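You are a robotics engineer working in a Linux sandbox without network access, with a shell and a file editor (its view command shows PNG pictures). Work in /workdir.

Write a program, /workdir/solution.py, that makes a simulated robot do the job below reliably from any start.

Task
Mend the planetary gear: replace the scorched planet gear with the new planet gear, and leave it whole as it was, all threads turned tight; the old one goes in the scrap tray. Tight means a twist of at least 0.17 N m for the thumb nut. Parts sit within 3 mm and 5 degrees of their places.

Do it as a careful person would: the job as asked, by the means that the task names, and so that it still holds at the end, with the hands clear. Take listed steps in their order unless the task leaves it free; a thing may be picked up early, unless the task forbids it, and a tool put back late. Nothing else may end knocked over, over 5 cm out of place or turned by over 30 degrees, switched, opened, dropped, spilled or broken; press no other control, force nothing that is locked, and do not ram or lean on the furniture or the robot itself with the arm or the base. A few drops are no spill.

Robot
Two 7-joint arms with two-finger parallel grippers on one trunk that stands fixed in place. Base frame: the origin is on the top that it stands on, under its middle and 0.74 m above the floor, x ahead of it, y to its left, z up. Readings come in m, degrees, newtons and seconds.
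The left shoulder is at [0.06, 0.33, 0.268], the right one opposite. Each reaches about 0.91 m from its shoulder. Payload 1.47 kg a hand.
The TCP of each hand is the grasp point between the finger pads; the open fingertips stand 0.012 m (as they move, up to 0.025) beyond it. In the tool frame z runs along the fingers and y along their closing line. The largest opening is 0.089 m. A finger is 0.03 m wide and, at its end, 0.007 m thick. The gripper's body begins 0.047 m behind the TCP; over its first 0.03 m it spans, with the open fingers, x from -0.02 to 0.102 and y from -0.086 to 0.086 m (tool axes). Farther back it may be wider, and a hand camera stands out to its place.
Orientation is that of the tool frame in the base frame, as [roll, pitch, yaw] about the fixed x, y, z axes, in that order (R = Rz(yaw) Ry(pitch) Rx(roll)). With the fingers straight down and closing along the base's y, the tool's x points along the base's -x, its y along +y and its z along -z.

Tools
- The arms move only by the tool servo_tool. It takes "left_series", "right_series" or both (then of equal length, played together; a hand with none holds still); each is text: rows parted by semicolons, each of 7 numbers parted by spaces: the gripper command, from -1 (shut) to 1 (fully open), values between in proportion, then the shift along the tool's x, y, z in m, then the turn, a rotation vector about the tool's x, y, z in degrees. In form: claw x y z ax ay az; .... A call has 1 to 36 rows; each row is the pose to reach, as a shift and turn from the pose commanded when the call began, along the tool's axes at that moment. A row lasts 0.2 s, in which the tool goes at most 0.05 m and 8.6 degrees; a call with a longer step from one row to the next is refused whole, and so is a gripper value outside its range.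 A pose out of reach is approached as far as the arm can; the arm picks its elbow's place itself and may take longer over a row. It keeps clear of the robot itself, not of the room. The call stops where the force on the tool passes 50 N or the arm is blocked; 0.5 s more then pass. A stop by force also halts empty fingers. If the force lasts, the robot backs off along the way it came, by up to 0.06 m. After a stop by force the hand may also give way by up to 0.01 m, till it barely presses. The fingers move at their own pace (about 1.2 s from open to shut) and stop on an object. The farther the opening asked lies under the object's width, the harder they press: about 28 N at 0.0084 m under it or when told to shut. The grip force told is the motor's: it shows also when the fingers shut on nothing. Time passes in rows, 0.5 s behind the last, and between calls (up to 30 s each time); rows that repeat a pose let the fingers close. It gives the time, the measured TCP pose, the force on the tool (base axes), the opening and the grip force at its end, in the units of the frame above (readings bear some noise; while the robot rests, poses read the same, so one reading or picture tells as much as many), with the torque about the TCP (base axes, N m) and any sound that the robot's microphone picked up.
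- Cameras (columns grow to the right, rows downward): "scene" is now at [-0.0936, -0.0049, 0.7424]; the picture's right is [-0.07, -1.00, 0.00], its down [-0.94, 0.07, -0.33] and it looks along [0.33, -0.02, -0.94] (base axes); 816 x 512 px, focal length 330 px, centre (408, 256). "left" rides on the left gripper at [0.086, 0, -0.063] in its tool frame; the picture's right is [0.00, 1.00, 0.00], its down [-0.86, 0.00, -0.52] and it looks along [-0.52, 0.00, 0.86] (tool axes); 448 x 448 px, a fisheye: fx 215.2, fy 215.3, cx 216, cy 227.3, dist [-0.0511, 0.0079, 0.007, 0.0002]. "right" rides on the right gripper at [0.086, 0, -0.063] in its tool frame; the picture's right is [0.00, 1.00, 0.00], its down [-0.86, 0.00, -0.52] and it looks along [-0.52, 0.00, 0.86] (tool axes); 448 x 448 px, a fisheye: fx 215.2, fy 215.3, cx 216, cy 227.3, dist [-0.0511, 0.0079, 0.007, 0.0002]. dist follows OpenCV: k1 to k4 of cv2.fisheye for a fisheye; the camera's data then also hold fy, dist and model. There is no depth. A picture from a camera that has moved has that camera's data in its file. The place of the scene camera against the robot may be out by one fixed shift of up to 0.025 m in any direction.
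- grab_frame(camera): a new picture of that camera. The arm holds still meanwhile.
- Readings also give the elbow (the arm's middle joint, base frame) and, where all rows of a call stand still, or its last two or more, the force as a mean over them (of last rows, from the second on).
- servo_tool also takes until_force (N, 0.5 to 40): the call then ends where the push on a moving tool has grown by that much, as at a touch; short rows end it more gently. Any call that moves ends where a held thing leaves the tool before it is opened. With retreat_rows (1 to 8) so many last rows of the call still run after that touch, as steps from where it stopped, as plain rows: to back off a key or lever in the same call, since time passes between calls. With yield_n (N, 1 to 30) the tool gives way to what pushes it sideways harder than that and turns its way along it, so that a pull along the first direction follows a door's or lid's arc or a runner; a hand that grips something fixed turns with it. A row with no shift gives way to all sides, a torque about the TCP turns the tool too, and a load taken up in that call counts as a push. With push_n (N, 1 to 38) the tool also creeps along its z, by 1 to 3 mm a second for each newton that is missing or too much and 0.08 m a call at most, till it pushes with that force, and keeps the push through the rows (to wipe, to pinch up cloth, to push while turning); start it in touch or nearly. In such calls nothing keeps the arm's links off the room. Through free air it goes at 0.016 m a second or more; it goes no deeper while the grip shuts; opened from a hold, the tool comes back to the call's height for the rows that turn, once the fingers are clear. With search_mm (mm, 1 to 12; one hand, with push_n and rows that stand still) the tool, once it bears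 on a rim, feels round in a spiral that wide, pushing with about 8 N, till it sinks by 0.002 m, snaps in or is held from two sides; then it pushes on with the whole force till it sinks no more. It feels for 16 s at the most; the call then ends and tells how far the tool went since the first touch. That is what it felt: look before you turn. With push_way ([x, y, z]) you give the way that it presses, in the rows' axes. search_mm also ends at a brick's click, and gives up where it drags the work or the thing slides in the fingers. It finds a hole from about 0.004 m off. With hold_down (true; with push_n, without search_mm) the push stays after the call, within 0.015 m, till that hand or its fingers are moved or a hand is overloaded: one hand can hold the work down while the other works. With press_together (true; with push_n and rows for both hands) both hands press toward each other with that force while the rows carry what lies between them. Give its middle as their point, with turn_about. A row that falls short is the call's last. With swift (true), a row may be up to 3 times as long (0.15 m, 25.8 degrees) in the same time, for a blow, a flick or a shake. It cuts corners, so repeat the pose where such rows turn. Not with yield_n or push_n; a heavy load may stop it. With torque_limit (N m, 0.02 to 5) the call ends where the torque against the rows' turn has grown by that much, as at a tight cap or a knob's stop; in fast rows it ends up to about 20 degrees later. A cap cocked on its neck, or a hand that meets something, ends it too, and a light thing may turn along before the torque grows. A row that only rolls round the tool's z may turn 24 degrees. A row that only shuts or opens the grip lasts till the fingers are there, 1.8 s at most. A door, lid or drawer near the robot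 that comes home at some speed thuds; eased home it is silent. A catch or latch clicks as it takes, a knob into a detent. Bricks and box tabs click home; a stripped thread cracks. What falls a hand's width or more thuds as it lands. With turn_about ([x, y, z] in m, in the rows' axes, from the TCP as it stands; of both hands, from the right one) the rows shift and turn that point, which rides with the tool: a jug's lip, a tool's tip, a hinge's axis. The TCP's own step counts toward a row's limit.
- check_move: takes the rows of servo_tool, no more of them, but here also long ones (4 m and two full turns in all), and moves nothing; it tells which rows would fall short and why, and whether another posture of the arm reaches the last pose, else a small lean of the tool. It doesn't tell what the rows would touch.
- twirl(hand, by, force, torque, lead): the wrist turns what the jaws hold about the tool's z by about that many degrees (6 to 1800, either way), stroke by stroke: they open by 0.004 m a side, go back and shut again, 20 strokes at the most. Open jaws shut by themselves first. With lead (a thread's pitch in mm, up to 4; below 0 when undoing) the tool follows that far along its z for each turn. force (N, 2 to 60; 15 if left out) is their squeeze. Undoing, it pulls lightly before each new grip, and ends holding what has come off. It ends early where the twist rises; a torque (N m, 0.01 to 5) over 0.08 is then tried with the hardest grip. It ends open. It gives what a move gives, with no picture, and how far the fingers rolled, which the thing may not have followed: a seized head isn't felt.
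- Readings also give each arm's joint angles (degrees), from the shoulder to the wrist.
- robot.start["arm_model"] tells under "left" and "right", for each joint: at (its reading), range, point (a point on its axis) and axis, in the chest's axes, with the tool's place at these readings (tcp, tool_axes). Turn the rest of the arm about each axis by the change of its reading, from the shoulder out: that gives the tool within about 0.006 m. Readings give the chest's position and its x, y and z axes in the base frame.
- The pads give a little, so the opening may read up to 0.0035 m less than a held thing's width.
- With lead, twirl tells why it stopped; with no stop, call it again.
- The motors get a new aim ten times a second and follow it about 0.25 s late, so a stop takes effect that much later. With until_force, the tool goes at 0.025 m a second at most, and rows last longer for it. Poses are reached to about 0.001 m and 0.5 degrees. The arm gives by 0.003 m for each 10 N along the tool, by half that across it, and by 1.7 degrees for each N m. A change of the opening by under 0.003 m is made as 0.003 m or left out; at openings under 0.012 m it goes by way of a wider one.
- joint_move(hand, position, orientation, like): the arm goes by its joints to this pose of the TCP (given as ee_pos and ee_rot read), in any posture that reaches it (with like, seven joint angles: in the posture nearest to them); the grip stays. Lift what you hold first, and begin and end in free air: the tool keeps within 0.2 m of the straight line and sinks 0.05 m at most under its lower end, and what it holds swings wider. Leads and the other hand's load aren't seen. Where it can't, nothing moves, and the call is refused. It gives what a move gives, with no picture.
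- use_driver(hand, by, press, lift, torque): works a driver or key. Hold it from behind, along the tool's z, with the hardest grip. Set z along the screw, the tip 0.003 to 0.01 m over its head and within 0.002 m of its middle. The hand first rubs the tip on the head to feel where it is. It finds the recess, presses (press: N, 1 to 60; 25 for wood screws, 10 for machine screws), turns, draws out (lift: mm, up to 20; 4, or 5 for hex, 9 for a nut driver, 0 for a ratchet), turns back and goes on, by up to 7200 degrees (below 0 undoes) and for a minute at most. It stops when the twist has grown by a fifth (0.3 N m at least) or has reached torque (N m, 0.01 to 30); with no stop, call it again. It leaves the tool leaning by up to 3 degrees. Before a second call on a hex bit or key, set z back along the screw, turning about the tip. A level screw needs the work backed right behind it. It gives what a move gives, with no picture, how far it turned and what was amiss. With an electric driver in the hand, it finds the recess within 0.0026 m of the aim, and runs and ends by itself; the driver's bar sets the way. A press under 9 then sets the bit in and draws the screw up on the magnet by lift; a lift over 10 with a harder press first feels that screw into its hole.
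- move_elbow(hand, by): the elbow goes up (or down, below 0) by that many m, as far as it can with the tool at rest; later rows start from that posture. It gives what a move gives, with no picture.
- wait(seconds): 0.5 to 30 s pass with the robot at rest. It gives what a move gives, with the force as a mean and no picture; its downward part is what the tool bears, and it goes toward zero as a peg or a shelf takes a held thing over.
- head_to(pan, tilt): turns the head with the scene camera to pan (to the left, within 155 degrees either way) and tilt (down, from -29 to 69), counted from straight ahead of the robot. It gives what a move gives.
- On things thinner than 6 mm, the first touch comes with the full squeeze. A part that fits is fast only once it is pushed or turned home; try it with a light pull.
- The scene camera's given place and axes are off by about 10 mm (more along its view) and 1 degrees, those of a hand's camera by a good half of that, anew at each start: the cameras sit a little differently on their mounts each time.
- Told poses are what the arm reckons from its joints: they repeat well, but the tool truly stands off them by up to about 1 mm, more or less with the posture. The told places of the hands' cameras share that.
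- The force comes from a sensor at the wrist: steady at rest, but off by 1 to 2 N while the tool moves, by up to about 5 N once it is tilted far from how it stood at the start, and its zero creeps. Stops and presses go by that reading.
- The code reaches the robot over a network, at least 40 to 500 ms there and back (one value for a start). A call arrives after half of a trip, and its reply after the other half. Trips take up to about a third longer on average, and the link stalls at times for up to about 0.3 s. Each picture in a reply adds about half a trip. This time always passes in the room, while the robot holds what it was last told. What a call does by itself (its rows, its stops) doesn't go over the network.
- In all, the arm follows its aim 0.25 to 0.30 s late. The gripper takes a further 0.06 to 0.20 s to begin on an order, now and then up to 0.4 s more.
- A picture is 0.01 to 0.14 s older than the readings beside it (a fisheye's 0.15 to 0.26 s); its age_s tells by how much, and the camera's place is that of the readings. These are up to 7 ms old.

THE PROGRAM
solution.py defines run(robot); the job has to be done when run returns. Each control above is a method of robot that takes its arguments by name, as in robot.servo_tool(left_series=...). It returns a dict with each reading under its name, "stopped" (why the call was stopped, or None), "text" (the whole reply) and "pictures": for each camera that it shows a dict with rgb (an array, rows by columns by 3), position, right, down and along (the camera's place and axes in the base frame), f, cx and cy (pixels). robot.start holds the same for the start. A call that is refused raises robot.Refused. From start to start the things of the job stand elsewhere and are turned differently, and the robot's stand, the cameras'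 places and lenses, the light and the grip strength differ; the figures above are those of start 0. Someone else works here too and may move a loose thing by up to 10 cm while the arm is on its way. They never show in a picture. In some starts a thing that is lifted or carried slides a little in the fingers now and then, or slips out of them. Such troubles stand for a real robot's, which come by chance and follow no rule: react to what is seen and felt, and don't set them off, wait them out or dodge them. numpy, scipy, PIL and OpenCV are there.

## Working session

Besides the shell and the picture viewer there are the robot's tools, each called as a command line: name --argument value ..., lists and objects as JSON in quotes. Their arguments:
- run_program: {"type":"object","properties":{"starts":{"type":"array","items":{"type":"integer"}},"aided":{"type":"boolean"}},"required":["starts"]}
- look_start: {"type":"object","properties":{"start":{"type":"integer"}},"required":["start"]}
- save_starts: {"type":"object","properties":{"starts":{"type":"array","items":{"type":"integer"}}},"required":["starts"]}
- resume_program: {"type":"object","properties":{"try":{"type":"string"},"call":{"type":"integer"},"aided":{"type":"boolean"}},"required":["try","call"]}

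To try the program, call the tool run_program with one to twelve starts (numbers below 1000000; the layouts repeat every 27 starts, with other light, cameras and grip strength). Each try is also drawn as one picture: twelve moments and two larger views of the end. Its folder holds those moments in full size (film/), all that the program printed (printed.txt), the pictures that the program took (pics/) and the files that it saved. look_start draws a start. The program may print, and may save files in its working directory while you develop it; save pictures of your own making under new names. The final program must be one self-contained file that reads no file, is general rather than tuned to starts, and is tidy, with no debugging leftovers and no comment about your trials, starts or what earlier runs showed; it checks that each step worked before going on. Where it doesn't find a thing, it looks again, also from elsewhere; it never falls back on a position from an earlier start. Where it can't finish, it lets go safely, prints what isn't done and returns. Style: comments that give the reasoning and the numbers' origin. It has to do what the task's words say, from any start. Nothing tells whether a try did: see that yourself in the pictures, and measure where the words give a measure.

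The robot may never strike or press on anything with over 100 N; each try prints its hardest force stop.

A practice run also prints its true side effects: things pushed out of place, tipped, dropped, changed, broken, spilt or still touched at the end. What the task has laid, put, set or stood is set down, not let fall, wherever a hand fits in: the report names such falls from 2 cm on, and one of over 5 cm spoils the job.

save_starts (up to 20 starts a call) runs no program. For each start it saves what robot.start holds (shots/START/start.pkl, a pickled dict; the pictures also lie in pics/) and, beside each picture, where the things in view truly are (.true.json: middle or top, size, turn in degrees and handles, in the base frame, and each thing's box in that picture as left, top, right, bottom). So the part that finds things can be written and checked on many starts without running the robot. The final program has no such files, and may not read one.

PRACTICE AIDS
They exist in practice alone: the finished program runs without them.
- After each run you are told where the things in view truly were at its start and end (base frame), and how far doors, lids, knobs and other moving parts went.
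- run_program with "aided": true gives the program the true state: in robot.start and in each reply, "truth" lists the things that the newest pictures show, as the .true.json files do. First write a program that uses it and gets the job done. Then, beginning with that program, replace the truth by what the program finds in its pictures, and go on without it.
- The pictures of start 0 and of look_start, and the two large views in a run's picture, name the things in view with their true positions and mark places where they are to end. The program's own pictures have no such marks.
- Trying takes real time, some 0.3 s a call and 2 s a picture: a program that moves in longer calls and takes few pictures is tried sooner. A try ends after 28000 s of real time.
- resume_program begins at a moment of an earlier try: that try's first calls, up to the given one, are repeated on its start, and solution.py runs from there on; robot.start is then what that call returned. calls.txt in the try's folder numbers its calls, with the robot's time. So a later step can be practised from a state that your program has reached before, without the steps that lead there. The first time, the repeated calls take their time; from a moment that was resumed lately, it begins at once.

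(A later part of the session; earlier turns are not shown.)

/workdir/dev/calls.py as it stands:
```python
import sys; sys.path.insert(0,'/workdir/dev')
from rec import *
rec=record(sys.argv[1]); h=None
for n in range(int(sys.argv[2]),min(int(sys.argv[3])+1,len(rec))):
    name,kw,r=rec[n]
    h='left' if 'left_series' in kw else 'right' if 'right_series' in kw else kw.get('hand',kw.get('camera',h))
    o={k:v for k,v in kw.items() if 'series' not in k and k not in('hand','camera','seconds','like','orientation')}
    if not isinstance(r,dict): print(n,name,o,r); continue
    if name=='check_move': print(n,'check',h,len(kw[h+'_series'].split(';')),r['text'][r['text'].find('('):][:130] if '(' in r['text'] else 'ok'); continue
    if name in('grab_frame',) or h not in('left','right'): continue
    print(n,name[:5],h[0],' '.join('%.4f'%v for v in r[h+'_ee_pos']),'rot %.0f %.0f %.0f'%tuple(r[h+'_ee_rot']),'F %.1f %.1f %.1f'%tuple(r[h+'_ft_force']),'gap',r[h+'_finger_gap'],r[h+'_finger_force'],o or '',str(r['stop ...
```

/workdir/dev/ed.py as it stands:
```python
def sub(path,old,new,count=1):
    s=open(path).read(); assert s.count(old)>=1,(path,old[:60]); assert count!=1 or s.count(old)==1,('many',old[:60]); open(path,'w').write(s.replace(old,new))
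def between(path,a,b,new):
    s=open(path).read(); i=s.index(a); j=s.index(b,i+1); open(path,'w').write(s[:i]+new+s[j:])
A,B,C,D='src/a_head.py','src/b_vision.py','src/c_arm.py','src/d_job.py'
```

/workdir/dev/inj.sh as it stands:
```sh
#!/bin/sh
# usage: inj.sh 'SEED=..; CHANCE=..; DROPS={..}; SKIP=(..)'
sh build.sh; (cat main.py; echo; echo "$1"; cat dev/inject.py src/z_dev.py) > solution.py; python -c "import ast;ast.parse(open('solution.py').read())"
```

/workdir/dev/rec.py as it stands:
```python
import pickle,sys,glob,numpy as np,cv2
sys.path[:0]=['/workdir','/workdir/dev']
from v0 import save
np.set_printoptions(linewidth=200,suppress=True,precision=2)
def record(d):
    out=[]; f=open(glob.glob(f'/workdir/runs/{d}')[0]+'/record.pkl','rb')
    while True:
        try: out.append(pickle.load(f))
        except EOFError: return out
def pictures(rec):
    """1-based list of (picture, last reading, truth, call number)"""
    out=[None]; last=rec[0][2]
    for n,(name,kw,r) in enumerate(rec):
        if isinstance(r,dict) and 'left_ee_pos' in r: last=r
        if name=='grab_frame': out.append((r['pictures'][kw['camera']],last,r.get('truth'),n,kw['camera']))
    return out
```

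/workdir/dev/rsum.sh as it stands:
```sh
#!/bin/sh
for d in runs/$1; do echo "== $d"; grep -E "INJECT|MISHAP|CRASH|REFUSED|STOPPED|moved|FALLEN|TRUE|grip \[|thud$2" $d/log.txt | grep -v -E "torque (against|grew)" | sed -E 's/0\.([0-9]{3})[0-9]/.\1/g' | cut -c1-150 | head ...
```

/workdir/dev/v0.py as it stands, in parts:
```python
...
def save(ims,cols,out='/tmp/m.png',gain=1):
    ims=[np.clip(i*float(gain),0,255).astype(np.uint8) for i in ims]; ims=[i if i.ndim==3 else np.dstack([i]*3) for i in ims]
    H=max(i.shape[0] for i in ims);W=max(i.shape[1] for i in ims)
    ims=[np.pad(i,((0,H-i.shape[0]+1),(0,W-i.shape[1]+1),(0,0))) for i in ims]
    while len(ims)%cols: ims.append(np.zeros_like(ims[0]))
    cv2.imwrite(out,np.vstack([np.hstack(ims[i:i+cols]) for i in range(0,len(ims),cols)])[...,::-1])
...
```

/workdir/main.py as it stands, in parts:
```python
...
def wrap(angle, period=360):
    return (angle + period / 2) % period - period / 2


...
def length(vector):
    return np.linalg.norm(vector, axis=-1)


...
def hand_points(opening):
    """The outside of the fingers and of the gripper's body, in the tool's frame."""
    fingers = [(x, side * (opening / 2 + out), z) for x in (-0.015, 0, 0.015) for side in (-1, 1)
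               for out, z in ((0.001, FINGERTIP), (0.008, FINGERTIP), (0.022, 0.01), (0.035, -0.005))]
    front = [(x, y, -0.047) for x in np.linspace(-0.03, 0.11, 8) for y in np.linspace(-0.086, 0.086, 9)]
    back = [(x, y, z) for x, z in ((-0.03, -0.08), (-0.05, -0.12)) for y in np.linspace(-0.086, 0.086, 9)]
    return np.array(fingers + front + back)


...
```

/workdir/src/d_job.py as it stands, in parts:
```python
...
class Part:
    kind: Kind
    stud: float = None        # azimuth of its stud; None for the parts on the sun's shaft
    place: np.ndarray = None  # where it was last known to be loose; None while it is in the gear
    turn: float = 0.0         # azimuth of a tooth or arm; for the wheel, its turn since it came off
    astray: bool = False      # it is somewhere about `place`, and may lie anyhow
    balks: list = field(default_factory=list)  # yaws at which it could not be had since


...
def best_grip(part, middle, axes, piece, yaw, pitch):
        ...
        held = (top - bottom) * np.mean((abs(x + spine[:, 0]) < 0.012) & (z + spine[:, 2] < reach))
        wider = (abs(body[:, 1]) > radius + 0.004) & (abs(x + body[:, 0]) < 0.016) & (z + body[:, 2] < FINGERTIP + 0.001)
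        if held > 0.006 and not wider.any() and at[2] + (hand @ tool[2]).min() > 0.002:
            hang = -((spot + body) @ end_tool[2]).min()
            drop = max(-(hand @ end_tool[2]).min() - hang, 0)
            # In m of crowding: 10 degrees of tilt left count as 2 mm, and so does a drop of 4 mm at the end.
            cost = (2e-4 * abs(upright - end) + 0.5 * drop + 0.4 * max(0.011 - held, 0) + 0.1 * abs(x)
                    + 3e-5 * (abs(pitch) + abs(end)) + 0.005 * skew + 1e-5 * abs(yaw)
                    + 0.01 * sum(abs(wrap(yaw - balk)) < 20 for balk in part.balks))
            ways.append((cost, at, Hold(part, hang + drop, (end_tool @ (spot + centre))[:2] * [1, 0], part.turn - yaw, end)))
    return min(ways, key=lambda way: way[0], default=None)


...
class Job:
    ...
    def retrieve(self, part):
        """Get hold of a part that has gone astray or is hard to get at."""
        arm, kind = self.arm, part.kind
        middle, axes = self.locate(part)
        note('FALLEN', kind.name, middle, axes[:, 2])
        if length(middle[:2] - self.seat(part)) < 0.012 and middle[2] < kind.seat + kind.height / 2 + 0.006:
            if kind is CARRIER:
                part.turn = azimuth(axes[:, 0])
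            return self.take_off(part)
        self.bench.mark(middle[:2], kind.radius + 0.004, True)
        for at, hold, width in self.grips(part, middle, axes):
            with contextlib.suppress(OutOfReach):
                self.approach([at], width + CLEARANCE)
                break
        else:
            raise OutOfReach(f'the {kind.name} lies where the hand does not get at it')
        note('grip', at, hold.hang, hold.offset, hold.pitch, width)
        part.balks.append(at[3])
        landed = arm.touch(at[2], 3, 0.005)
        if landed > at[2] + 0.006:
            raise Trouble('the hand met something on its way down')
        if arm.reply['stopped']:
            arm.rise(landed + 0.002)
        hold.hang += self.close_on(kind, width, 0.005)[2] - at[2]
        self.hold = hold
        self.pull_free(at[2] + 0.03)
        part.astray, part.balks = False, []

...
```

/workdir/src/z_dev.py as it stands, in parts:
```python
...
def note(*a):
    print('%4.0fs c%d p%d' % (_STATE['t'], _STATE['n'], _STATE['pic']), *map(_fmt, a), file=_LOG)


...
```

run_program --starts '[5,8,24,15]' --aided true

```text
start 5: the program ran to its end; ended at 540 s after 242 calls; force stops 0; side effects: none; picture: runs/025_start5/film.png
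truly, at the start (base frame, m): ring gear middle [0.145, -0.085, 0.022], turned -180.0 degrees; planet gear middle [0.1, -0.085, 0.026], turned -170.0 degrees; planet gear middle [0.168, -0.124, 0.026], turned -50.0 degrees; planet gear middle [0.18, 0.079, 0.012], turned 97.0 degrees; sun gear middle [0.145, -0.085, 0.045], turned -180.0 degrees; planet carrier middle [0.134, -0.085, 0.049], turned 90.0 degrees; thumb nut middle [0.1, -0.085, 0.056], turned 90.0 degrees; thumb nut middle [0.167, -0.124, 0.056], turned 90.0 degrees; thumb nut middle [0.168, -0.046, 0.056], turned 90.0 degrees; hand wheel middle [0.145, -0.085, 0.078], turned -180.0 degrees; scorched planet gear middle [0.167, -0.046, 0.026], turned 70.0 degrees; scrap top [0.22, 0.19, 0.004], turned 90.0 degrees; scrap tray middle [0.22, 0.19, 0.012], turned 90.0 degrees
truly, at the end (base frame, m): ring gear middle [0.145, -0.085, 0.022], turned -180.0 degrees; planet gear middle [0.1, -0.085, 0.026], turned -171.0 degrees; planet gear middle [0.168, -0.124, 0.026], turned -50.0 degrees; bronze bush middle [0.167, -0.046, 0.026], turned 88.0 degrees; planet gear middle [0.18, 0.079, 0.012], turned 97.0 degrees; sun gear middle [0.145, -0.085, 0.045], turned -179.0 degrees; planet carrier middle [0.273, 0.057, 0.01], turned 149.0 degrees; thumb nut middle [0.289, -0.161, 0.011], turned 150.0 degrees; thumb nut middle [0.313, -0.226, 0.011], turned 62.0 degrees; thumb nut middle [0.284, -0.014, 0.011], turned 60.0 degrees; hand wheel middle [0.301, -0.085, 0.014], turned 180.0 degrees; scorched planet gear middle [0.218, 0.188, 0.016], turned 9.0 degrees; scrap top [0.22, 0.19, 0.004], turned 90.0 degrees; wheel middle [0.206, -0.91, 0.025], turned 180.0 degrees; spacer middle [0.195, -0.84, 0.027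], turned 90.0 degrees; spacer middle [0.195, -0.8, 0.027], turned 90.0 degrees
The planetary gear is mended.

start 8: the program ran to its end; ended at 735 s after 427 calls; force stops 0; side effects: none; picture: runs/025_start8/film.png
truly, at the start (base frame, m): ring gear middle [0.155, 0.035, 0.022], turned 0.0 degrees; planet gear middle [0.2, 0.035, 0.026], turned 10.0 degrees; planet gear middle [0.132, 0.074, 0.026], turned 130.0 degrees; planet gear middle [0.182, -0.222, 0.012], turned 122.0 degrees; sun gear middle [0.155, 0.035, 0.045], turned 0.0 degrees; planet carrier middle [0.166, 0.035, 0.049], turned -90.0 degrees; thumb nut middle [0.2, 0.035, 0.056], turned -90.0 degrees; thumb nut middle [0.133, 0.074, 0.056], turned -90.0 degrees; thumb nut middle [0.132, -0.004, 0.056], turned -90.0 degrees; hand wheel middle [0.155, 0.035, 0.078], turned 0.0 degrees; scorched planet gear middle [0.133, -0.004, 0.026], turned -110.0 degrees; scrap top [0.015, -0.151, 0.004], turned 177.0 degrees; leaflet middle [0.368, 0.099, 0.133], turned -88.0 degrees
truly, at the end (base frame, m): ring gear middle [0.155, 0.035, 0.022], turned 0.0 degrees; planet gear middle [0.2, 0.035, 0.026], turned 10.0 degrees; bronze bush middle [0.133, 0.074, 0.025], turned -90.0 degrees; planet gear middle [0.133, 0.074, 0.026], turned 130.0 degrees; bronze bush middle [0.133, -0.004, 0.026], turned -89.0 degrees; planet gear middle [0.182, -0.222, 0.012], turned 122.0 degrees; sun gear middle [0.155, 0.035, 0.045], turned 0.0 degrees; planet carrier middle [0.362, -0.193, 0.01], turned -90.0 degrees; thumb nut middle [0.22, 0.178, 0.011], turned -28.0 degrees; thumb nut middle [0.262, -0.161, 0.011], turned -52.0 degrees; thumb nut middle [0.239, -0.102, 0.011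], turned -120.0 degrees; hand wheel middle [0.139, -0.113, 0.014], turned -27.0 degrees; scorched planet gear middle [0.013, -0.148, 0.016], turned -169.0 degrees; scrap top [0.015, -0.151, 0.004], turned 177.0 degrees; leaflet middle [0.419, -0.935, 0.133], turned -90.0 degrees; vacuum gauge middle [0.21, -0.81, 0.018], turned -90.0 degrees
The planetary gear is mended.

start 24: the program ran to its end; ended at 371 s after 466 calls; force stops 0; side effects: pg knob on the floor; picture: runs/025_start24/film.png
truly, at the start (base frame, m): ring gear middle [0.145, -0.035, 0.022], turned -180.0 degrees; planet gear middle [0.1, -0.035, 0.026], turned -170.0 degrees; planet gear middle [0.168, -0.074, 0.026], turned -50.0 degrees; planet gear middle [0.309, 0.117, 0.012], turned -142.0 degrees; sun gear middle [0.145, -0.035, 0.045], turned -180.0 degrees; planet carrier middle [0.134, -0.035, 0.049], turned 90.0 degrees; thumb nut middle [0.1, -0.035, 0.056], turned 90.0 degrees; thumb nut middle [0.167, -0.074, 0.056], turned 90.0 degrees; thumb nut middle [0.168, 0.004, 0.056], turned 90.0 degrees; hand wheel middle [0.145, -0.035, 0.078], turned -180.0 degrees; scorched planet gear middle [0.167, 0.004, 0.026], turned 70.0 degrees; scrap top [0.22, 0.24, 0.004], turned 90.0 degrees; scrap tray middle [0.22, 0.24, 0.012], turned 90.0 degrees
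truly, at the end (base frame, m): ring gear middle [0.145, -0.035, 0.022], turned -180.0 degrees; planet gear middle [0.1, -0.035, 0.026], turned -170.0 degrees; planet gear middle [0.168, -0.074, 0.026], turned -50.0 degrees; planet gear middle [0.309, 0.117, 0.012], turned -142.0 degrees; sun gear middle [0.145, -0.035, 0.045], turned 180.0 degrees; planet carrier middle [0.134, -0.035, 0.049], turned 90.0 degrees; thumb nut middle [0.1, -0.035, 0.056], turned 90.0 degrees; thumb nut middle [0.167, -0.074, 0.056], turned 90.0 degrees; thumb nut middle [0.168, 0.004, 0.056], turned 90.0 degrees; hand wheel middle [1.171, -0.037, -0.72], turned 3.0 degrees; scorched planet gear middle [0.167, 0.004, 0.026], turned 70.0 degrees; scrap top [0.22, 0.24, 0.004], turned 90.0 degrees; wheel middle [0.206, -0.86, 0.025], turned 180.0 degrees; spacer middle [0.195, -0.79, 0.027], turned 90.0 degrees; wheel chock middle [0.205, -0.86, 0.004], turned 90.0 degrees; gear motor middle [0.285, -0.857, 0.01], turned -90.0 degrees
Giving up: the hand wheel is nowhere to be seen
Not done: take off the hand wheel, take off the thumb nut, take off the thumb nut, take off the thumb nut, take off the carrier, scrap the scorched planet, fit the new planet, fit the carrier, fit the thumb nut, fit the thumb nut, fit the thumb nut, fit the hand wheel

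start 15: the program ran to its end; ended at 921 s after 533 calls; force stops 0; side effects: none; picture: runs/025_start15/film.png
truly, at the start (base frame, m): ring gear middle [0.155, 0.035, 0.022], turned 0.0 degrees; planet gear middle [0.2, 0.035, 0.026], turned 10.0 degrees; planet gear middle [0.133, 0.074, 0.026], turned 130.0 degrees; planet gear middle [0.156, -0.159, 0.012], turned 120.0 degrees; sun gear middle [0.155, 0.035, 0.045], turned 0.0 degrees; planet carrier middle [0.166, 0.035, 0.049], turned -90.0 degrees; thumb nut middle [0.2, 0.035, 0.056], turned -90.0 degrees; thumb nut middle [0.133, 0.074, 0.056], turned -90.0 degrees; thumb nut middle [0.132, -0.004, 0.056], turned -90.0 degrees; hand wheel middle [0.155, 0.035, 0.078], turned 0.0 degrees; scorched planet gear middle [0.132, -0.004, 0.026], turned -110.0 degrees; scrap top [0.019, -0.173, 0.004], turned 43.0 degrees; leaflet middle [0.449, 0.026, 0.133], turned -90.0 degrees
truly, at the end (base frame, m): ring gear middle [0.155, 0.035, 0.022], turned 0.0 degrees; planet gear middle [0.2, 0.035, 0.026], turned 10.0 degrees; planet gear middle [0.133, 0.074, 0.026], turned 130.0 degrees; bronze bush middle [0.132, -0.004, 0.026], turned -90.0 degrees; planet gear middle [0.156, -0.159, 0.012], turned 120.0 degrees; sun gear middle [0.155, 0.035, 0.045], turned 0.0 degrees; planet carrier middle [0.31, -0.13, 0.01], turned -90.0 degrees; thumb nut middle [0.295, -0.037, 0.011], turned -90.0 degrees; thumb nut middle [0.292, 0.124, 0.011], turned -73.0 degrees; thumb nut middle [0.211, -0.105, 0.011], turned -31.0 degrees; hand wheel middle [0.299, 0.043, 0.014], turned 6.0 degrees; scorched planet gear middle [0.017, -0.172, 0.016], turned -169.0 degrees; scrap top [0.019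, -0.173, 0.004], turned 43.0 degrees; leaflet middle [0.418, -0.935, 0.133], turned -90.0 degrees; vacuum gauge middle [0.21, -0.81, 0.018], turned -90.0 degrees; gauge stand middle [0.21, -0.81, 0.005], turned -90.0 degrees
The planetary gear is mended.
```

```bash
cd /workdir; sh dev/rsum.sh '025_start[158]*' '' 50 | cut -c1-125; grep -E "INJECT|SOUND" runs/025_start24/log.txt | cut -c1-150
```

```text
== runs/025_start15
 301s c147 p19 INJECT thumb nut 7 10 [.274 -.021 .068 15.9 -.004 .007]
 306s c149 p19 MISHAP thumb nut Astray('the fingers are empty')
 339s c177 p25 TRUE (([.288 .003 .011], 180))
 339s c177 p25 FALLEN thumb nut [.287 .004 .011] [.000 -.000 -1.0]
 342s c179 p25 grip [.286 .001 .030 56.2 -12.0 .000] .027 [.018 .000] 5.000 .022
 350s c183 p25 INJECT thumb nut 2 12 [.288 .017 .076 66.5 -0.8 -.033]
 354s c185 p25 MISHAP thumb nut Astray('the fingers are empty')
 389s c213 p31 TRUE (([.297 -.008 .011], 90))
 389s c213 p31 FALLEN thumb nut [.297 -.007 .011] [-0.5 0.8 .000]
 396s c215 p31 grip [.288 .005 .030 -56.2 50.0 .000] .032 [-.014 -.000] -25.0000 .022
 400s c216 p31 MISHAP thumb nut Trouble('the hand met something on its way down')
 403s c218 p31 STOPPED servo_tool stopped in row 5 (left hand): the arm was blocked (arm near the robot's body); the commande
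 403s c218 p31 MISHAP thumb nut Trouble("stopped in row 5 (left hand): the arm was blocked (arm near the robot's body); the c
 420s c233 p34 TRUE (([.297 -.008 .011], 90))
 420s c233 p34 FALLEN thumb nut [.297 -.007 .011] [-0.6 0.8 .000]
 426s c235 p34 grip [.288 .005 .030 -56.2 50.0 .000] .032 [-.014 -.000] -25.0000 .022
 430s c236 p34 MISHAP thumb nut Trouble('the hand met something on its way down')
 448s c251 p37 TRUE (([.297 -.008 .011], 90))
 448s c251 p37 FALLEN thumb nut [.298 -.007 .011] [-0.6 0.8 .000]
 454s c253 p37 grip [.289 .005 .030 -56.2 50.0 .000] .032 [-.014 -.000] -25.0000 .022
 458s c254 p37 MISHAP thumb nut Trouble('the hand met something on its way down')
 476s c269 p40 TRUE (([.297 -.008 .011], 90))
 476s c269 p40 FALLEN thumb nut [.298 -.007 .011] [-0.5 0.8 .000]
 481s c271 p40 grip [.289 .005 .030 -56.2 50.0 .000] .032 [-.014 -.000] -25.0000 .022
 485s c272 p40 MISHAP thumb nut Trouble('the hand met something on its way down')
 503s c287 p43 TRUE (([.297 -.008 .011], 90))
 503s c287 p43 FALLEN thumb nut [.297 -.007 .011] [-0.6 0.8 .000]
 509s c289 p43 grip [.288 .005 .030 -56.2 50.0 .000] .032 [-.014 -.000] -25.0000 .022
 514s c290 p43 MISHAP thumb nut Trouble('the hand met something on its way down')
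 532s c305 p46 TRUE (([.297 -.008 .011], 90))
 532s c305 p46 FALLEN thumb nut [.297 -.007 .011] [-0.6 0.8 .000]
 537s c307 p46 grip [.288 .005 .030 -56.2 50.0 .000] .032 [-.014 -.000] -25.0000 .022
 542s c308 p46 MISHAP thumb nut Trouble('the hand met something on its way down')
 560s c323 p49 TRUE (([.297 -.008 .011], 90))
 560s c323 p49 FALLEN thumb nut [.297 -.007 .011] [-0.6 0.8 .000]
 565s c325 p49 grip [.288 .005 .030 -56.2 50.0 .000] .032 [-.014 -.000] -25.0000 .022
 570s c326 p49 MISHAP thumb nut Trouble('the hand met something on its way down')
 587s c341 p52 TRUE (([.297 -.008 .011], 90))
 587s c341 p52 FALLEN thumb nut [.297 -.007 .011] [-.480 0.9 .000]
 593s c343 p52 grip [.290 .006 .030 -67.5 50.0 .000] .032 [-.014 .000] -25.0000 .022
 609s c352 p53 MISHAP thumb nut Trouble('the hand met something on its way down')
 620s c360 p54 MISHAP thumb nut Astray('the thumb nut is not seen to stand where it was put')
 636s c375 p57 TRUE (([.293 .127 .011], 0))
 636s c375 p57 FALLEN thumb nut [.293 .127 .011] [.000 .000 1.0]
 640s c377 p57 grip [.293 .127 .031 .000 .000 .000] .031 [.000 .000] .000 .022
 648s c381 p57 INJECT thumb nut 4 13 [.292 .072 .067 .012 .000 -.027]
 652s c383 p57 MISHAP thumb nut Astray('the fingers are empty')
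 669s c398 p60 TRUE (([.290 .077 .011], 0))
 669s c398 p60 FALLEN thumb nut [.291 .076 .011] [.000 .000 1.0]
 672s c400 p60 grip [.291 .073 .032 90.0 38.0 .000] .032 [.002 .000] 38.0000 .022
== runs/025_start5
== runs/025_start8
  66s c61 p13 INJECT hand wheel 9 14 [.199 -.070 .070 .012 .000 .005]
  70s c63 p13 MISHAP hand wheel Astray('the fingers are empty')
 102s c90 p19 TRUE (([.191 -.132 .014], 180))
 102s c90 p19 FALLEN hand wheel [.190 -.131 .016] [.000 -.000 -1.0]
 106s c92 p19 grip [.193 -.132 .032 -11.2 -25.0 .000] .029 [.015 -.000] 5.000 .039
 126s c103 p20 MISHAP hand wheel Astray('the hand wheel is not seen to stand where it was put')
 143s c118 p23 TRUE (([.204 -.138 .017], 58))
 143s c118 p23 FALLEN hand wheel [.202 -.138 .016] [0.7 -0.5 0.6]
 148s c120 p23 grip [.210 -.144 .034 -45.0 -12.0 .000] .032 [.010 -.000] 44.1627 .039
 167s c132 p24 MISHAP hand wheel Astray('the hand wheel is not seen to stand where it was put')
 184s c147 p27 TRUE (([.224 -.105 .014], 0))
 184s c147 p27 FALLEN hand wheel [.223 -.105 .012] [.000 .000 1.0]
 188s c149 p27 grip [.223 -.105 .034 .000 .000 .000] .036 [.000 .000] .000 .039
 310s c196 p30 INJECT thumb nut 2 11 [.148 -.024 .092 57.3 -.085 .058]
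 313s c198 p30 MISHAP thumb nut Astray('the fingers are empty')
 376s c250 p42 TRUE (([.272 -.129 .011], 90))
 376s c250 p42 FALLEN thumb nut [.272 -.129 .011] [-0.7 0.7 .000]
 381s c252 p42 grip [.259 -.119 .030 -33.8 50.0 .000] .032 [-.014 -.000] -25.0000 .022
 401s c263 p43 MISHAP thumb nut Astray('the thumb nut is not seen to stand where it was put')
 416s c278 p46 TRUE (([.217 -.104 .011], 0))
 416s c278 p46 FALLEN thumb nut [.217 -.104 .011] [.000 .000 1.0]
 421s c280 p46 grip [.217 -.104 .031 .000 .000 .000] .031 [.000 .000] .000 .022
 652s c369 p53 MISHAP thumb nut Trouble('the hand met something on its way down')
  67s c61 p13 SOUND (heard: pop)
  67s c62 p13 INJECT hand wheel 8 12 [0.2593 -0.0352 0.0709 -0.0040 -0.0103 -0.0103]
  71s c64 p13 SOUND (heard: thud, thud)
```

```bash
cd /workdir && python dev/calls.py 025_start15 214 219 | cut -c1-170; python dev/calls.py 025_start15 235 236 | cut -c1-170;python dev/calls.py 025_start15 343 353 | cut -c1-170; echo; sed -n '/ 6[0-9][0-9]s/p' runs/025_start8/log.txt | cut -c1-150; python dev/calls.py 025_start8 362 372 | cut -c1-170
```

```text
214 check left 22 ok
215 servo l 0.2883 0.0058 0.1246 rot -180 -50 -56 F -0.1 -0.5 0.0 gap 0.0341 0.0  
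216 servo l 0.2890 0.0056 0.0443 rot -180 -50 -56 F -0.1 -1.1 2.1 gap 0.0341 0.1 {'until_force': 3} in row 18 (left hand): the force on the tool changed by as muc
217 servo l 0.2889 0.0058 0.0444 rot -180 -50 -56 F -0.2 -0.6 0.5 gap 0.042 0.0  
218 servo l 0.2891 0.0057 0.1003 rot 180 -50 -56 F -0.3 -0.4 0.0 gap 0.042 0.0  in row 5 (left hand): the arm was blocked (arm near the robot'
219 servo l 0.2891 0.0058 0.1000 rot 180 -50 -56 F -0.4 -0.6 0.2 gap 0.0499 0.1  
235 servo l 0.2883 0.0053 0.1251 rot 180 -50 -56 F -0.2 -0.5 -0.1 gap 0.0341 0.1  
236 servo l 0.2879 0.0053 0.0431 rot 180 -50 -56 F 0.0 -0.4 0.4 gap 0.0341 0.2 {'until_force': 3} in row 19 (left hand): the force on the tool changed by as muc
343 servo l 0.2904 0.0064 0.1252 rot 180 -50 -67 F 0.0 -0.4 0.7 gap 0.0337 0.2  
344 servo l 0.2908 0.0061 0.0343 rot 180 -50 -67 F -0.3 -0.3 0.5 gap 0.0337 0.1 {'until_force': 3} in row 19 (left hand): the force on the tool changed by as muc
345 servo l 0.2909 0.0064 0.0367 rot 180 -50 -67 F -0.1 -0.5 0.2 gap 0.0337 0.2  
346 servo l 0.2910 0.0064 0.0367 rot 180 -50 -67 F -0.3 -0.4 0.3 gap 0.0231 28.1  
347 servo l 0.2908 0.0065 0.0602 rot 180 -50 -67 F -0.3 -0.6 0.4 gap 0.0231 28.1 {'until_force': 10} 
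348 check left 15 ok
349 servo l 0.3054 -0.0372 0.0776 rot -180 25 0 F -0.7 -0.6 0.1 gap 0.0231 27.4  
350 wait l 0.3054 -0.0372 0.0778 rot -180 25 0 F -0.6 -0.5 1.4 gap 0.0231 27.5  
352 servo l 0.3051 -0.0370 0.0732 rot -180 25 0 F 0.4 -0.4 0.1 gap 0.0231 28.0 {'until_force': 5} in row 3 (left hand): the force on the tool changed by as much
353 check left 13 ok

 646s c363 p52 unscrewed 15
 650s c368 p53 over spot thumb nut [0.1710 0.1629] 0.0000 0.0359
 652s c369 p53 MISHAP thumb nut Trouble('the hand met something on its way down')
 660s c374 p54 over spot thumb nut [0.2630 -0.1611] -22.5000 0.0363
 663s c376 p54 set down thumb nut 0.0003 True
 667s c380 p55 parked ([0.2623 -0.1607], 0.0000) [0.2624 -0.1618] 48.8000
 680s c390 p56 gripped carrier expected [-0.0001 -0.0003] seen [-0.0001 0.0001] above -0.0001
 690s c396 p57 over spot carrier [0.3510 -0.1931] 0.0000 0.0355
 693s c398 p57 set down carrier 0.0008 True
 697s c402 p58 parked ([0.3511 -0.1927], 0.0000) [0.3512 -0.1933] -119.9713
362 servo l 0.1326 0.0733 0.0927 rot -180 -0 71 F -0.1 -0.2 0.1 gap 0.0227 22.9  
363 servo l 0.1326 0.0736 0.0947 rot -180 -0 71 F -0.3 -0.1 0.4 gap 0.0227 23.0  
364 servo l 0.1325 0.0737 0.0911 rot -180 -0 71 F -0.3 -0.3 -0.1 gap 0.0227 23.2 {'until_force': 10} 
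365 check left 11 ok
366 servo l 0.1707 0.1631 0.0679 rot 180 -0 0 F -0.1 -0.1 -0.2 gap 0.0227 23.0  
367 wait l 0.1707 0.1627 0.0681 rot 180 -0 0 F 0.0 -0.1 -0.2 gap 0.0227 23.1  
369 servo l 0.1708 0.1632 0.0584 rot 180 0 0 F -0.1 -0.3 0.0 gap 0.0227 22.8 {'until_force': 5} 
370 check left 25 ok
371 servo l 0.2475 -0.1054 0.0694 rot -180 0 -19 F -0.1 0.0 0.0 gap 0.0227 22.8  
372 servo l 0.2625 -0.1611 0.0682 rot 180 -0 -23 F -0.5 0.1 0.2 gap 0.0227 22.8  
```

```bash
cd /workdir && python - <<'E'
import sys; sys.path.insert(0,'dev')
from rec import *
import numpy as np
from PIL import Image
ims=[]
for d,k,cs in (('025_start15',53,(349,350,352)),('024_start8',20,(107,108,110))):
    rec=record(d)
    pics=[list(r['pictures'].values())[0]['rgb'] for n,kw,r in rec if n=='grab_frame']
    ims.append(pics[k-1])
    for c in cs:
        r=rec[c][2]; print(d,c,r['left_joint angles'],r['left_elbow'],r['left_torque'],r['left_ft_force'],r['stopped'])
    print([ (t['name'],t['centre'],t['size']) for t in rec[0][2]['truth'] if 'leaf' in t['name']])
Image.fromarray(np.hstack(ims)).save('/tmp/m.png')
E
```

```text
025_start15 349 [-13.7, 44.3, 68.7, 117.7, -23.6, 62.5, 68.2] [0.2841, 0.3338, 0.464] [0.05, 0.01, -0.06] [-0.7, -0.6, 0.1] None
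025_start15 350 [-13.7, 44.3, 68.7, 117.6, -23.6, 62.6, 68.2] [0.2841, 0.3338, 0.464] [0.07, -0.17, -0.02] [-0.6, -0.5, 1.4] None
025_start15 352 [-13.2, 44.4, 67.9, 117.8, -23.7, 61.9, 68.1] [0.2842, 0.3329, 0.464] [0.04, 0.04, -0.03] [0.4, -0.4, 0.1] stopped in row 3 (left hand): the force on the tool changed by as much as was asked; the commanded pose now lies on the row's line, as far along as the tool got
[('leaflet', [0.449, 0.026, 0.133], [0.42, 0.193, 0.265])]
024_start8 107 [44.7, 19.5, 20.5, 120.5, 10.2, 48.7, 57.4] [0.1501, 0.2161, 0.528] [0.0, -0.22, 0.02] [-0.7, 0.1, 1.1] None
024_start8 108 [44.6, 19.5, 20.5, 120.5, 10.2, 48.8, 57.4] [0.1501, 0.2161, 0.528] [0.0, -0.22, 0.02] [-0.9, 0.1, 1.2] None
024_start8 110 [44.6, 20.1, 20.5, 120.7, 10.2, 48.0, 57.1] [0.1521, 0.2142, 0.5259] [0.03, 0.06, -0.03] [0.3, -0.2, -0.8] stopped in row 3 (left hand): the force on the tool changed by as much as was asked; the commanded pose now lies on the row's line, as far along as the tool got
[('leaflet', [0.368, 0.099, 0.133], [0.42, 0.193, 0.265])]
```

View /tmp/m.png

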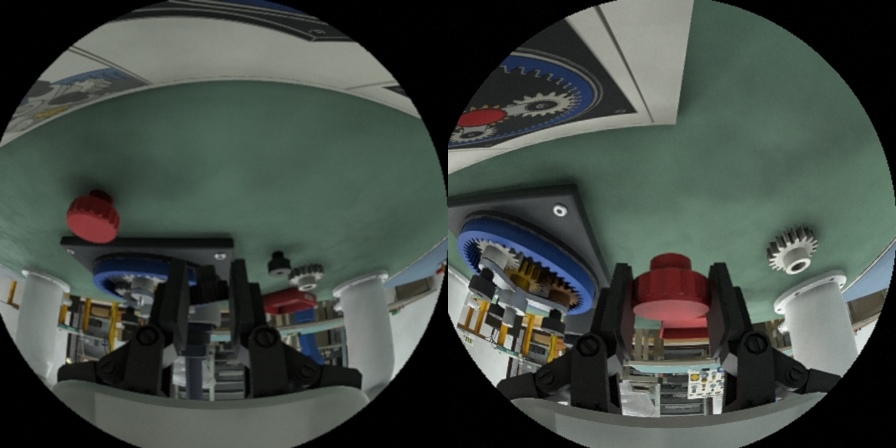

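```bash
cd /workdir && python - <<'E'
import sys; sys.path.insert(0,'dev')
from ed import *
between(C,"    front = [(x, y, -0.047)","    return np.array(fingers","""    # The body's profile, from its back over its face to the camera's housing.
    profile = np.array([(-0.055, -0.125), (-0.025, -0.065), (-0.025, -0.047), (0.11, -0.047), (0.125, -0.095)])
    body = [(x, y, z) for a, b in zip(profile, profile[1:]) for y in np.linspace(-0.09, 0.09, 13)
            for x, z in np.linspace(a, b, 1 + math.ceil(length(b - a) / 0.015))]
""")
sub(C,"return np.array(fingers + front + back)","return np.array(fingers + body)")
sub(D,"sum(abs(wrap(yaw - balk)) < 20 for balk in part.balks))","sum(length(wrap(at[3:] - balk)) < 20 for balk in part.balks))")
sub(D,"part.balks.append(at[3])","part.balks.append(at[3:])")
sub(D,"# yaws at which it could not be had since","# the tool's angles at which it could not be had")
E
sh dev/inj.sh "SEED=7; CHANCE=0.6; DROPS={'scorched planet':2,'carrier':2,'new planet':2}; SKIP=('thumb nut','hand wheel')"
```

```text
(no output)
```

run_program --starts '[0,13,25,8]' --aided true

```text
start 0: the program ran to its end; ended at 730 s after 435 calls; force stops 0; side effects: none; picture: runs/026_start0/film.png
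truly, at the start (base frame, m): ring gear middle [0.145, -0.035, 0.022], turned -180.0 degrees; planet gear middle [0.1, -0.035, 0.026], turned -170.0 degrees; planet gear middle [0.168, -0.074, 0.026], turned -50.0 degrees; planet gear middle [0.268, 0.085, 0.012], turned 5.0 degrees; sun gear middle [0.145, -0.035, 0.045], turned -180.0 degrees; planet carrier middle [0.134, -0.035, 0.049], turned 90.0 degrees; thumb nut middle [0.1, -0.035, 0.056], turned 90.0 degrees; thumb nut middle [0.167, -0.074, 0.056], turned 90.0 degrees; thumb nut middle [0.168, 0.004, 0.056], turned 90.0 degrees; hand wheel middle [0.145, -0.035, 0.078], turned -180.0 degrees; scorched planet gear middle [0.167, 0.004, 0.026], turned 70.0 degrees; scrap top [0.22, 0.24, 0.004], turned 90.0 degrees; scrap tray middle [0.22, 0.24, 0.012], turned 90.0 degrees
truly, at the end (base frame, m): ring gear middle [0.145, -0.035, 0.022], turned -180.0 degrees; planet gear middle [0.1, -0.035, 0.026], turned -170.0 degrees; planet gear middle [0.167, -0.074, 0.026], turned -50.0 degrees; planet gear middle [0.168, 0.004, 0.026], turned 71.0 degrees; sun gear middle [0.145, -0.035, 0.045], turned 180.0 degrees; planet carrier middle [0.134, -0.035, 0.049], turned 90.0 degrees; thumb nut middle [0.137, 0.105, 0.011], turned 151.0 degrees; thumb nut middle [0.286, -0.108, 0.011], turned 156.0 degrees; thumb nut middle [0.2, 0.105, 0.011], turned 152.0 degrees; hand wheel middle [0.297, -0.035, 0.014], turned 180.0 degrees; scorched planet gear middle [0.216, 0.241, 0.016], turned 2.0 degrees; scrap top [0.22, 0.24, 0.004], turned 90.0 degrees; wheel middle [0.206, -0.86, 0.025], turned 180.0 degrees; spacer middle [0.195, -0.79, 0.027], turned 90.0 degrees; wheel chock middle [0.205, -0.86, 0.004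], turned 90.0 degrees; gear motor middle [0.285, -0.857, 0.01], turned -90.0 degrees
The planetary gear is mended.

start 13: the program ran to its end; ended at 683 s after 346 calls; force stops 0; side effects: none; picture: runs/026_start13/film.png
truly, at the start (base frame, m): ring gear middle [0.155, 0.035, 0.022], turned 0.0 degrees; planet gear middle [0.2, 0.035, 0.026], turned 10.0 degrees; planet gear middle [0.133, 0.074, 0.026], turned 130.0 degrees; planet gear middle [0.089, 0.176, 0.012], turned -176.0 degrees; sun gear middle [0.155, 0.035, 0.045], turned 0.0 degrees; planet carrier middle [0.166, 0.035, 0.049], turned -90.0 degrees; thumb nut middle [0.2, 0.035, 0.056], turned -90.0 degrees; thumb nut middle [0.133, 0.074, 0.056], turned -90.0 degrees; thumb nut middle [0.132, -0.004, 0.056], turned -90.0 degrees; hand wheel middle [0.155, 0.035, 0.078], turned 0.0 degrees; scorched planet gear middle [0.132, -0.004, 0.026], turned -110.0 degrees; scrap top [0.116, -0.14, 0.004], turned 150.0 degrees; leaflet middle [0.463, 0.063, 0.133], turned -90.0 degrees; scrap tray middle [0.116, -0.14, 0.012], turned 150.0 degrees
truly, at the end (base frame, m): ring gear middle [0.155, 0.035, 0.022], turned 0.0 degrees; planet gear middle [0.2, 0.035, 0.026], turned 10.0 degrees; planet gear middle [0.133, 0.074, 0.026], turned 130.0 degrees; planet gear middle [0.132, -0.004, 0.026], turned -110.0 degrees; sun gear middle [0.155, 0.035, 0.045], turned -2.0 degrees; planet carrier middle [0.167, 0.035, 0.049], turned -90.0 degrees; thumb nut middle [0.296, -0.036, 0.011], turned -29.0 degrees; thumb nut middle [0.292, 0.143, 0.011], turned -30.0 degrees; thumb nut middle [0.227, -0.11, 0.011], turned -27.0 degrees; hand wheel middle [0.308, 0.035,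 0.014], turned 0.0 degrees; scorched planet gear middle [0.117, -0.139, 0.016], turned -168.0 degrees; scrap top [0.116, -0.14, 0.004], turned 150.0 degrees; leaflet middle [0.418, -0.935, 0.133], turned -90.0 degrees; vacuum gauge middle [0.21, -0.81, 0.018], turned -90.0 degrees; motor driver middle [0.255, 0.855, 0.011], turned -90.0 degrees; wheel middle [0.095, 0.86, 0.025], turned 0.0 degrees
The planetary gear is mended.

start 25: the program ran to its end; ended at 694 s after 387 calls; force stops 0; side effects: none; picture: runs/026_start25/film.png
truly, at the start (base frame, m): ring gear middle [0.145, -0.035, 0.022], turned -180.0 degrees; planet gear middle [0.1, -0.035, 0.026], turned -170.0 degrees; planet gear middle [0.168, -0.074, 0.026], turned -50.0 degrees; planet gear middle [0.131, 0.118, 0.012], turned -82.0 degrees; sun gear middle [0.145, -0.035, 0.045], turned -180.0 degrees; planet carrier middle [0.134, -0.035, 0.049], turned 90.0 degrees; thumb nut middle [0.1, -0.035, 0.056], turned 90.0 degrees; thumb nut middle [0.167, -0.074, 0.056], turned 90.0 degrees; thumb nut middle [0.168, 0.004, 0.056], turned 90.0 degrees; hand wheel middle [0.145, -0.035, 0.078], turned -180.0 degrees; scorched planet gear middle [0.167, 0.004, 0.026], turned 70.0 degrees; scrap top [0.22, 0.24, 0.004], turned 90.0 degrees; scrap tray middle [0.22, 0.24, 0.012], turned 90.0 degrees
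truly, at the end (base frame, m): ring gear middle [0.145, -0.035, 0.022], turned 180.0 degrees; planet gear middle [0.1, -0.035, 0.026], turned -170.0 degrees; planet gear middle [0.167, -0.074, 0.026], turned -50.0 degrees; planet gear middle [0.168, 0.003, 0.026], turned -29.0 degrees; sun gear middle [0.145, -0.035, 0.045], turned 178.0 degrees; planet carrier middle [0.151, -0.025, 0.049], turned -30.0 degrees; thumb nut middle [0.209, 0.105, 0.011], turned 148.0 degrees; thumb nut middle [0.289, -0.124, 0.011], turned 165.0 degrees; thumb nut middle [0.286, 0.036, 0.011], turned 154.0 degrees; hand wheel middle [0.297, -0.035, 0.014], turned 180.0 degrees; scorched planet gear middle [0.218, 0.241, 0.016], turned 11.0 degrees; scrap top [0.22, 0.24, 0.004], turned 90.0 degrees; wheel middle [0.206, -0.86, 0.025], turned 180.0 degrees; spacer middle [0.195, -0.79, 0.027], turned 90.0 degrees; wheel chock middle [0.205, -0.86, 0.004], turned 90.0 degrees; gear motor middle [0.285, -0.857, 0.01], turned -90.0 degrees
The planetary gear is mended.

start 8: the program ran to its end; ended at 684 s after 401 calls; force stops 0; side effects: none; picture: runs/026_start8/film.png
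truly, at the start (base frame, m): ring gear middle [0.155, 0.035, 0.022], turned 0.0 degrees; planet gear middle [0.2, 0.035, 0.026], turned 10.0 degrees; planet gear middle [0.132, 0.074, 0.026], turned 130.0 degrees; planet gear middle [0.182, -0.222, 0.012], turned 122.0 degrees; sun gear middle [0.155, 0.035, 0.045], turned 0.0 degrees; planet carrier middle [0.166, 0.035, 0.049], turned -90.0 degrees; thumb nut middle [0.2, 0.035, 0.056], turned -90.0 degrees; thumb nut middle [0.133, 0.074, 0.056], turned -90.0 degrees; thumb nut middle [0.132, -0.004, 0.056], turned -90.0 degrees; hand wheel middle [0.155, 0.035, 0.078], turned 0.0 degrees; scorched planet gear middle [0.133, -0.004, 0.026], turned -110.0 degrees; scrap top [0.015, -0.151, 0.004], turned 177.0 degrees; leaflet middle [0.368, 0.099, 0.133], turned -88.0 degrees
truly, at the end (base frame, m): ring gear middle [0.155, 0.035, 0.022], turned 0.0 degrees; planet gear middle [0.2, 0.035, 0.026], turned 10.0 degrees; planet gear middle [0.132, 0.074, 0.026], turned 130.0 degrees; planet gear middle [0.133, -0.004, 0.026], turned 171.0 degrees; sun gear middle [0.155, 0.035, 0.045], turned 0.0 degrees; planet carrier middle [0.166, 0.035, 0.049], turned -90.0 degrees; thumb nut middle [0.219, 0.175, 0.011], turned -30.0 degrees; thumb nut middle [0.17, 0.159, 0.011], turned -6.0 degrees; thumb nut middle [0.152, -0.105, 0.011], turned -75.0 degrees; hand wheel middle [0.22, -0.117, 0.014], turned 0.0 degrees; scorched planet gear middle [0.014, -0.154, 0.016], turned 57.0 degrees; scrap top [0.015, -0.152, 0.004], turned 176.0 degrees; leaflet middle [0.419, -0.935, 0.133], turned -90.0 degrees; vacuum gauge middle [0.21, -0.81, 0.018], turned -90.0 degrees; wheel middle [0.094, 0.86, 0.025], turned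 0.0 degrees; gauge stand middle [0.21, -0.81, 0.005], turned -90.0 degrees
The planetary gear is mended.
```

```bash
cd /workdir; sh dev/rsum.sh '026_*' '' 40 | cut -c1-125
```

```text
== runs/026_start0
 453s c227 p28 INJECT scorched planet 2 18 [.174 .031 .101 52.8 -.073 -.073]
 457s c229 p28 MISHAP scorched planet Astray('the fingers are empty')
 475s c246 p32 TRUE (([.188 .061 .025], 41))
 475s c246 p32 FALLEN scorched planet [.188 .060 .026] [-.010 0.6 0.8]
 478s c249 p32 grip [.188 .077 .051 90.0 -12.0 .000] .042 [.003 -.000] 28.0378 .024
 487s c254 p32 INJECT scorched planet 11 14 [.256 .029 .082 13.8 21.9 .006]
 491s c256 p32 MISHAP scorched planet Astray('the fingers are empty')
 510s c273 p36 TRUE (([.252 .042 .019], 19))
 510s c273 p36 FALLEN scorched planet [.251 .042 .018] [.253 .049 1.0]
 516s c275 p36 grip [.257 .041 .046 -11.2 -12.0 .000] .043 [.000 -.000] 1.9172 .024
 613s c356 p51 INJECT carrier 9 16 [.202 -.098 .115 35.5 .013 .016]
 617s c358 p51 MISHAP carrier Astray('the fingers are empty')
 652s c386 p57 TRUE (([.220 -.112 .030], 20))
 652s c386 p57 FALLEN carrier [.229 -.116 .028] [.213 -.184 1.0]
 661s c388 p57 grip [.234 -.119 .050 -22.5 -12.0 .000] .037 [.001 .000] 3.5855 .030
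== runs/026_start13
 462s c208 p25 INJECT carrier 11 19 [.243 -.087 .069 -.041 .016 -.019]
 467s c210 p25 MISHAP carrier Astray('the fingers are empty')
 485s c225 p28 TRUE (([.259 -.079 .022], 19))
 485s c225 p28 FALLEN carrier [.247 -.079 .028] [.259 .080 1.0]
 493s c227 p28 grip [.252 -.078 .050 11.2 -12.0 .000] .034 [.001 -.000] 3.6888 .030
 502s c231 p28 INJECT carrier 2 7 [.270 -.088 .082 7.5 -6.8 -.055]
 506s c233 p28 MISHAP carrier Astray('the fingers are empty')
 525s c248 p31 TRUE (([.270 -.084 .021], 16))
 525s c248 p31 FALLEN carrier [.259 -.082 .026] [.319 .084 0.9]
 532s c250 p31 grip [.264 -.081 .048 11.2 -12.0 .000] .034 [.002 -.000] 7.2471 .030
== runs/026_start25
 538s c286 p38 INJECT carrier 12 16 [.174 -.004 .115 -47.8 .000 -.002]
 542s c288 p38 MISHAP carrier Astray('the fingers are empty')
 578s c316 p44 TRUE (([.234 .050 .023], 15))
 578s c316 p44 FALLEN carrier [.244 .048 .022] [.258 .000 1.0]
 587s c318 p44 grip [.249 .048 .045 .000 -12.0 .000] .033 [.001 -.000] 3.0000 .030
 596s c322 p44 INJECT carrier 2 8 [.261 .068 .081 -.012 -7.7 .023]
 599s c324 p44 MISHAP carrier Astray('the fingers are empty')
 616s c339 p47 TRUE (([.247 .069 .010], 0))
 616s c339 p47 FALLEN carrier [.257 .065 .014] [-.003 .087 1.0]
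 624s c341 p47 grip [.257 .065 .037 -45.0 .000 .000] .036 [-.001 -.000] -3.6896 .030
== runs/026_start8
 462s c229 p28 INJECT scorched planet 5 13 [.077 -.070 .078 32.3 -.014 .032]
 466s c231 p28 MISHAP scorched planet Astray('the fingers are empty')
 516s c273 p38 TRUE (([.084 -.086 .012], 0))
 516s c273 p38 FALLEN scorched planet [.084 -.086 .014] [.170 -.030 1.0]
 521s c275 p38 grip [.091 -.081 .042 33.8 .000 .000] .044 [-.005 .000] 7.2480 .024
```

```bash
cd /workdir && python - <<'E'
import sys; sys.path.insert(0,'dev')
from rec import *
import glob
for d in sorted(glob.glob('runs/02[02]_*')):
    d=d[5:]; rec=record(d); ys=[]
    for name,kw,r in rec:
        if isinstance(r,dict):
            ys+=[(t['yaw']) for t in r.get('truth',[]) if t['name']=='planet carrier']
    print(d, ys[0], ys[-1], end=' | ')
E
python -m pyflakes main.py 2>&1 | head; python -m pycodestyle --version; python --version; awk 'length>120' main.py | wc -l; grep -c "note(" main.py
```

```text
020_start0 90.0 131.0 | 020_start11 -90.0 -72.0 | 020_start13 -90.0 -89.0 | 020_start15 -90.0 -80.0 | 020_start20 -90.0 -138.0 | 020_start24 90.0 149.0 | 020_start4 -90.0 -90.0 | 020_start5 90.0 154.0 | 020_start7 90.0 48.0 | 020_start8 -90.0 -82.0 | 022_start10 90.0 90.0 | 022_start14 90.0 -30.0 | 022_start20 -90.0 -90.0 | 022_start22 -90.0 -90.0 | 022_start23 -90.0 -90.0 | 022_start3 90.0 -150.0 | 
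python3.13: No module named pyflakes
Python 3.13.15
3
24
python3.13: No module named pycodestyle
```

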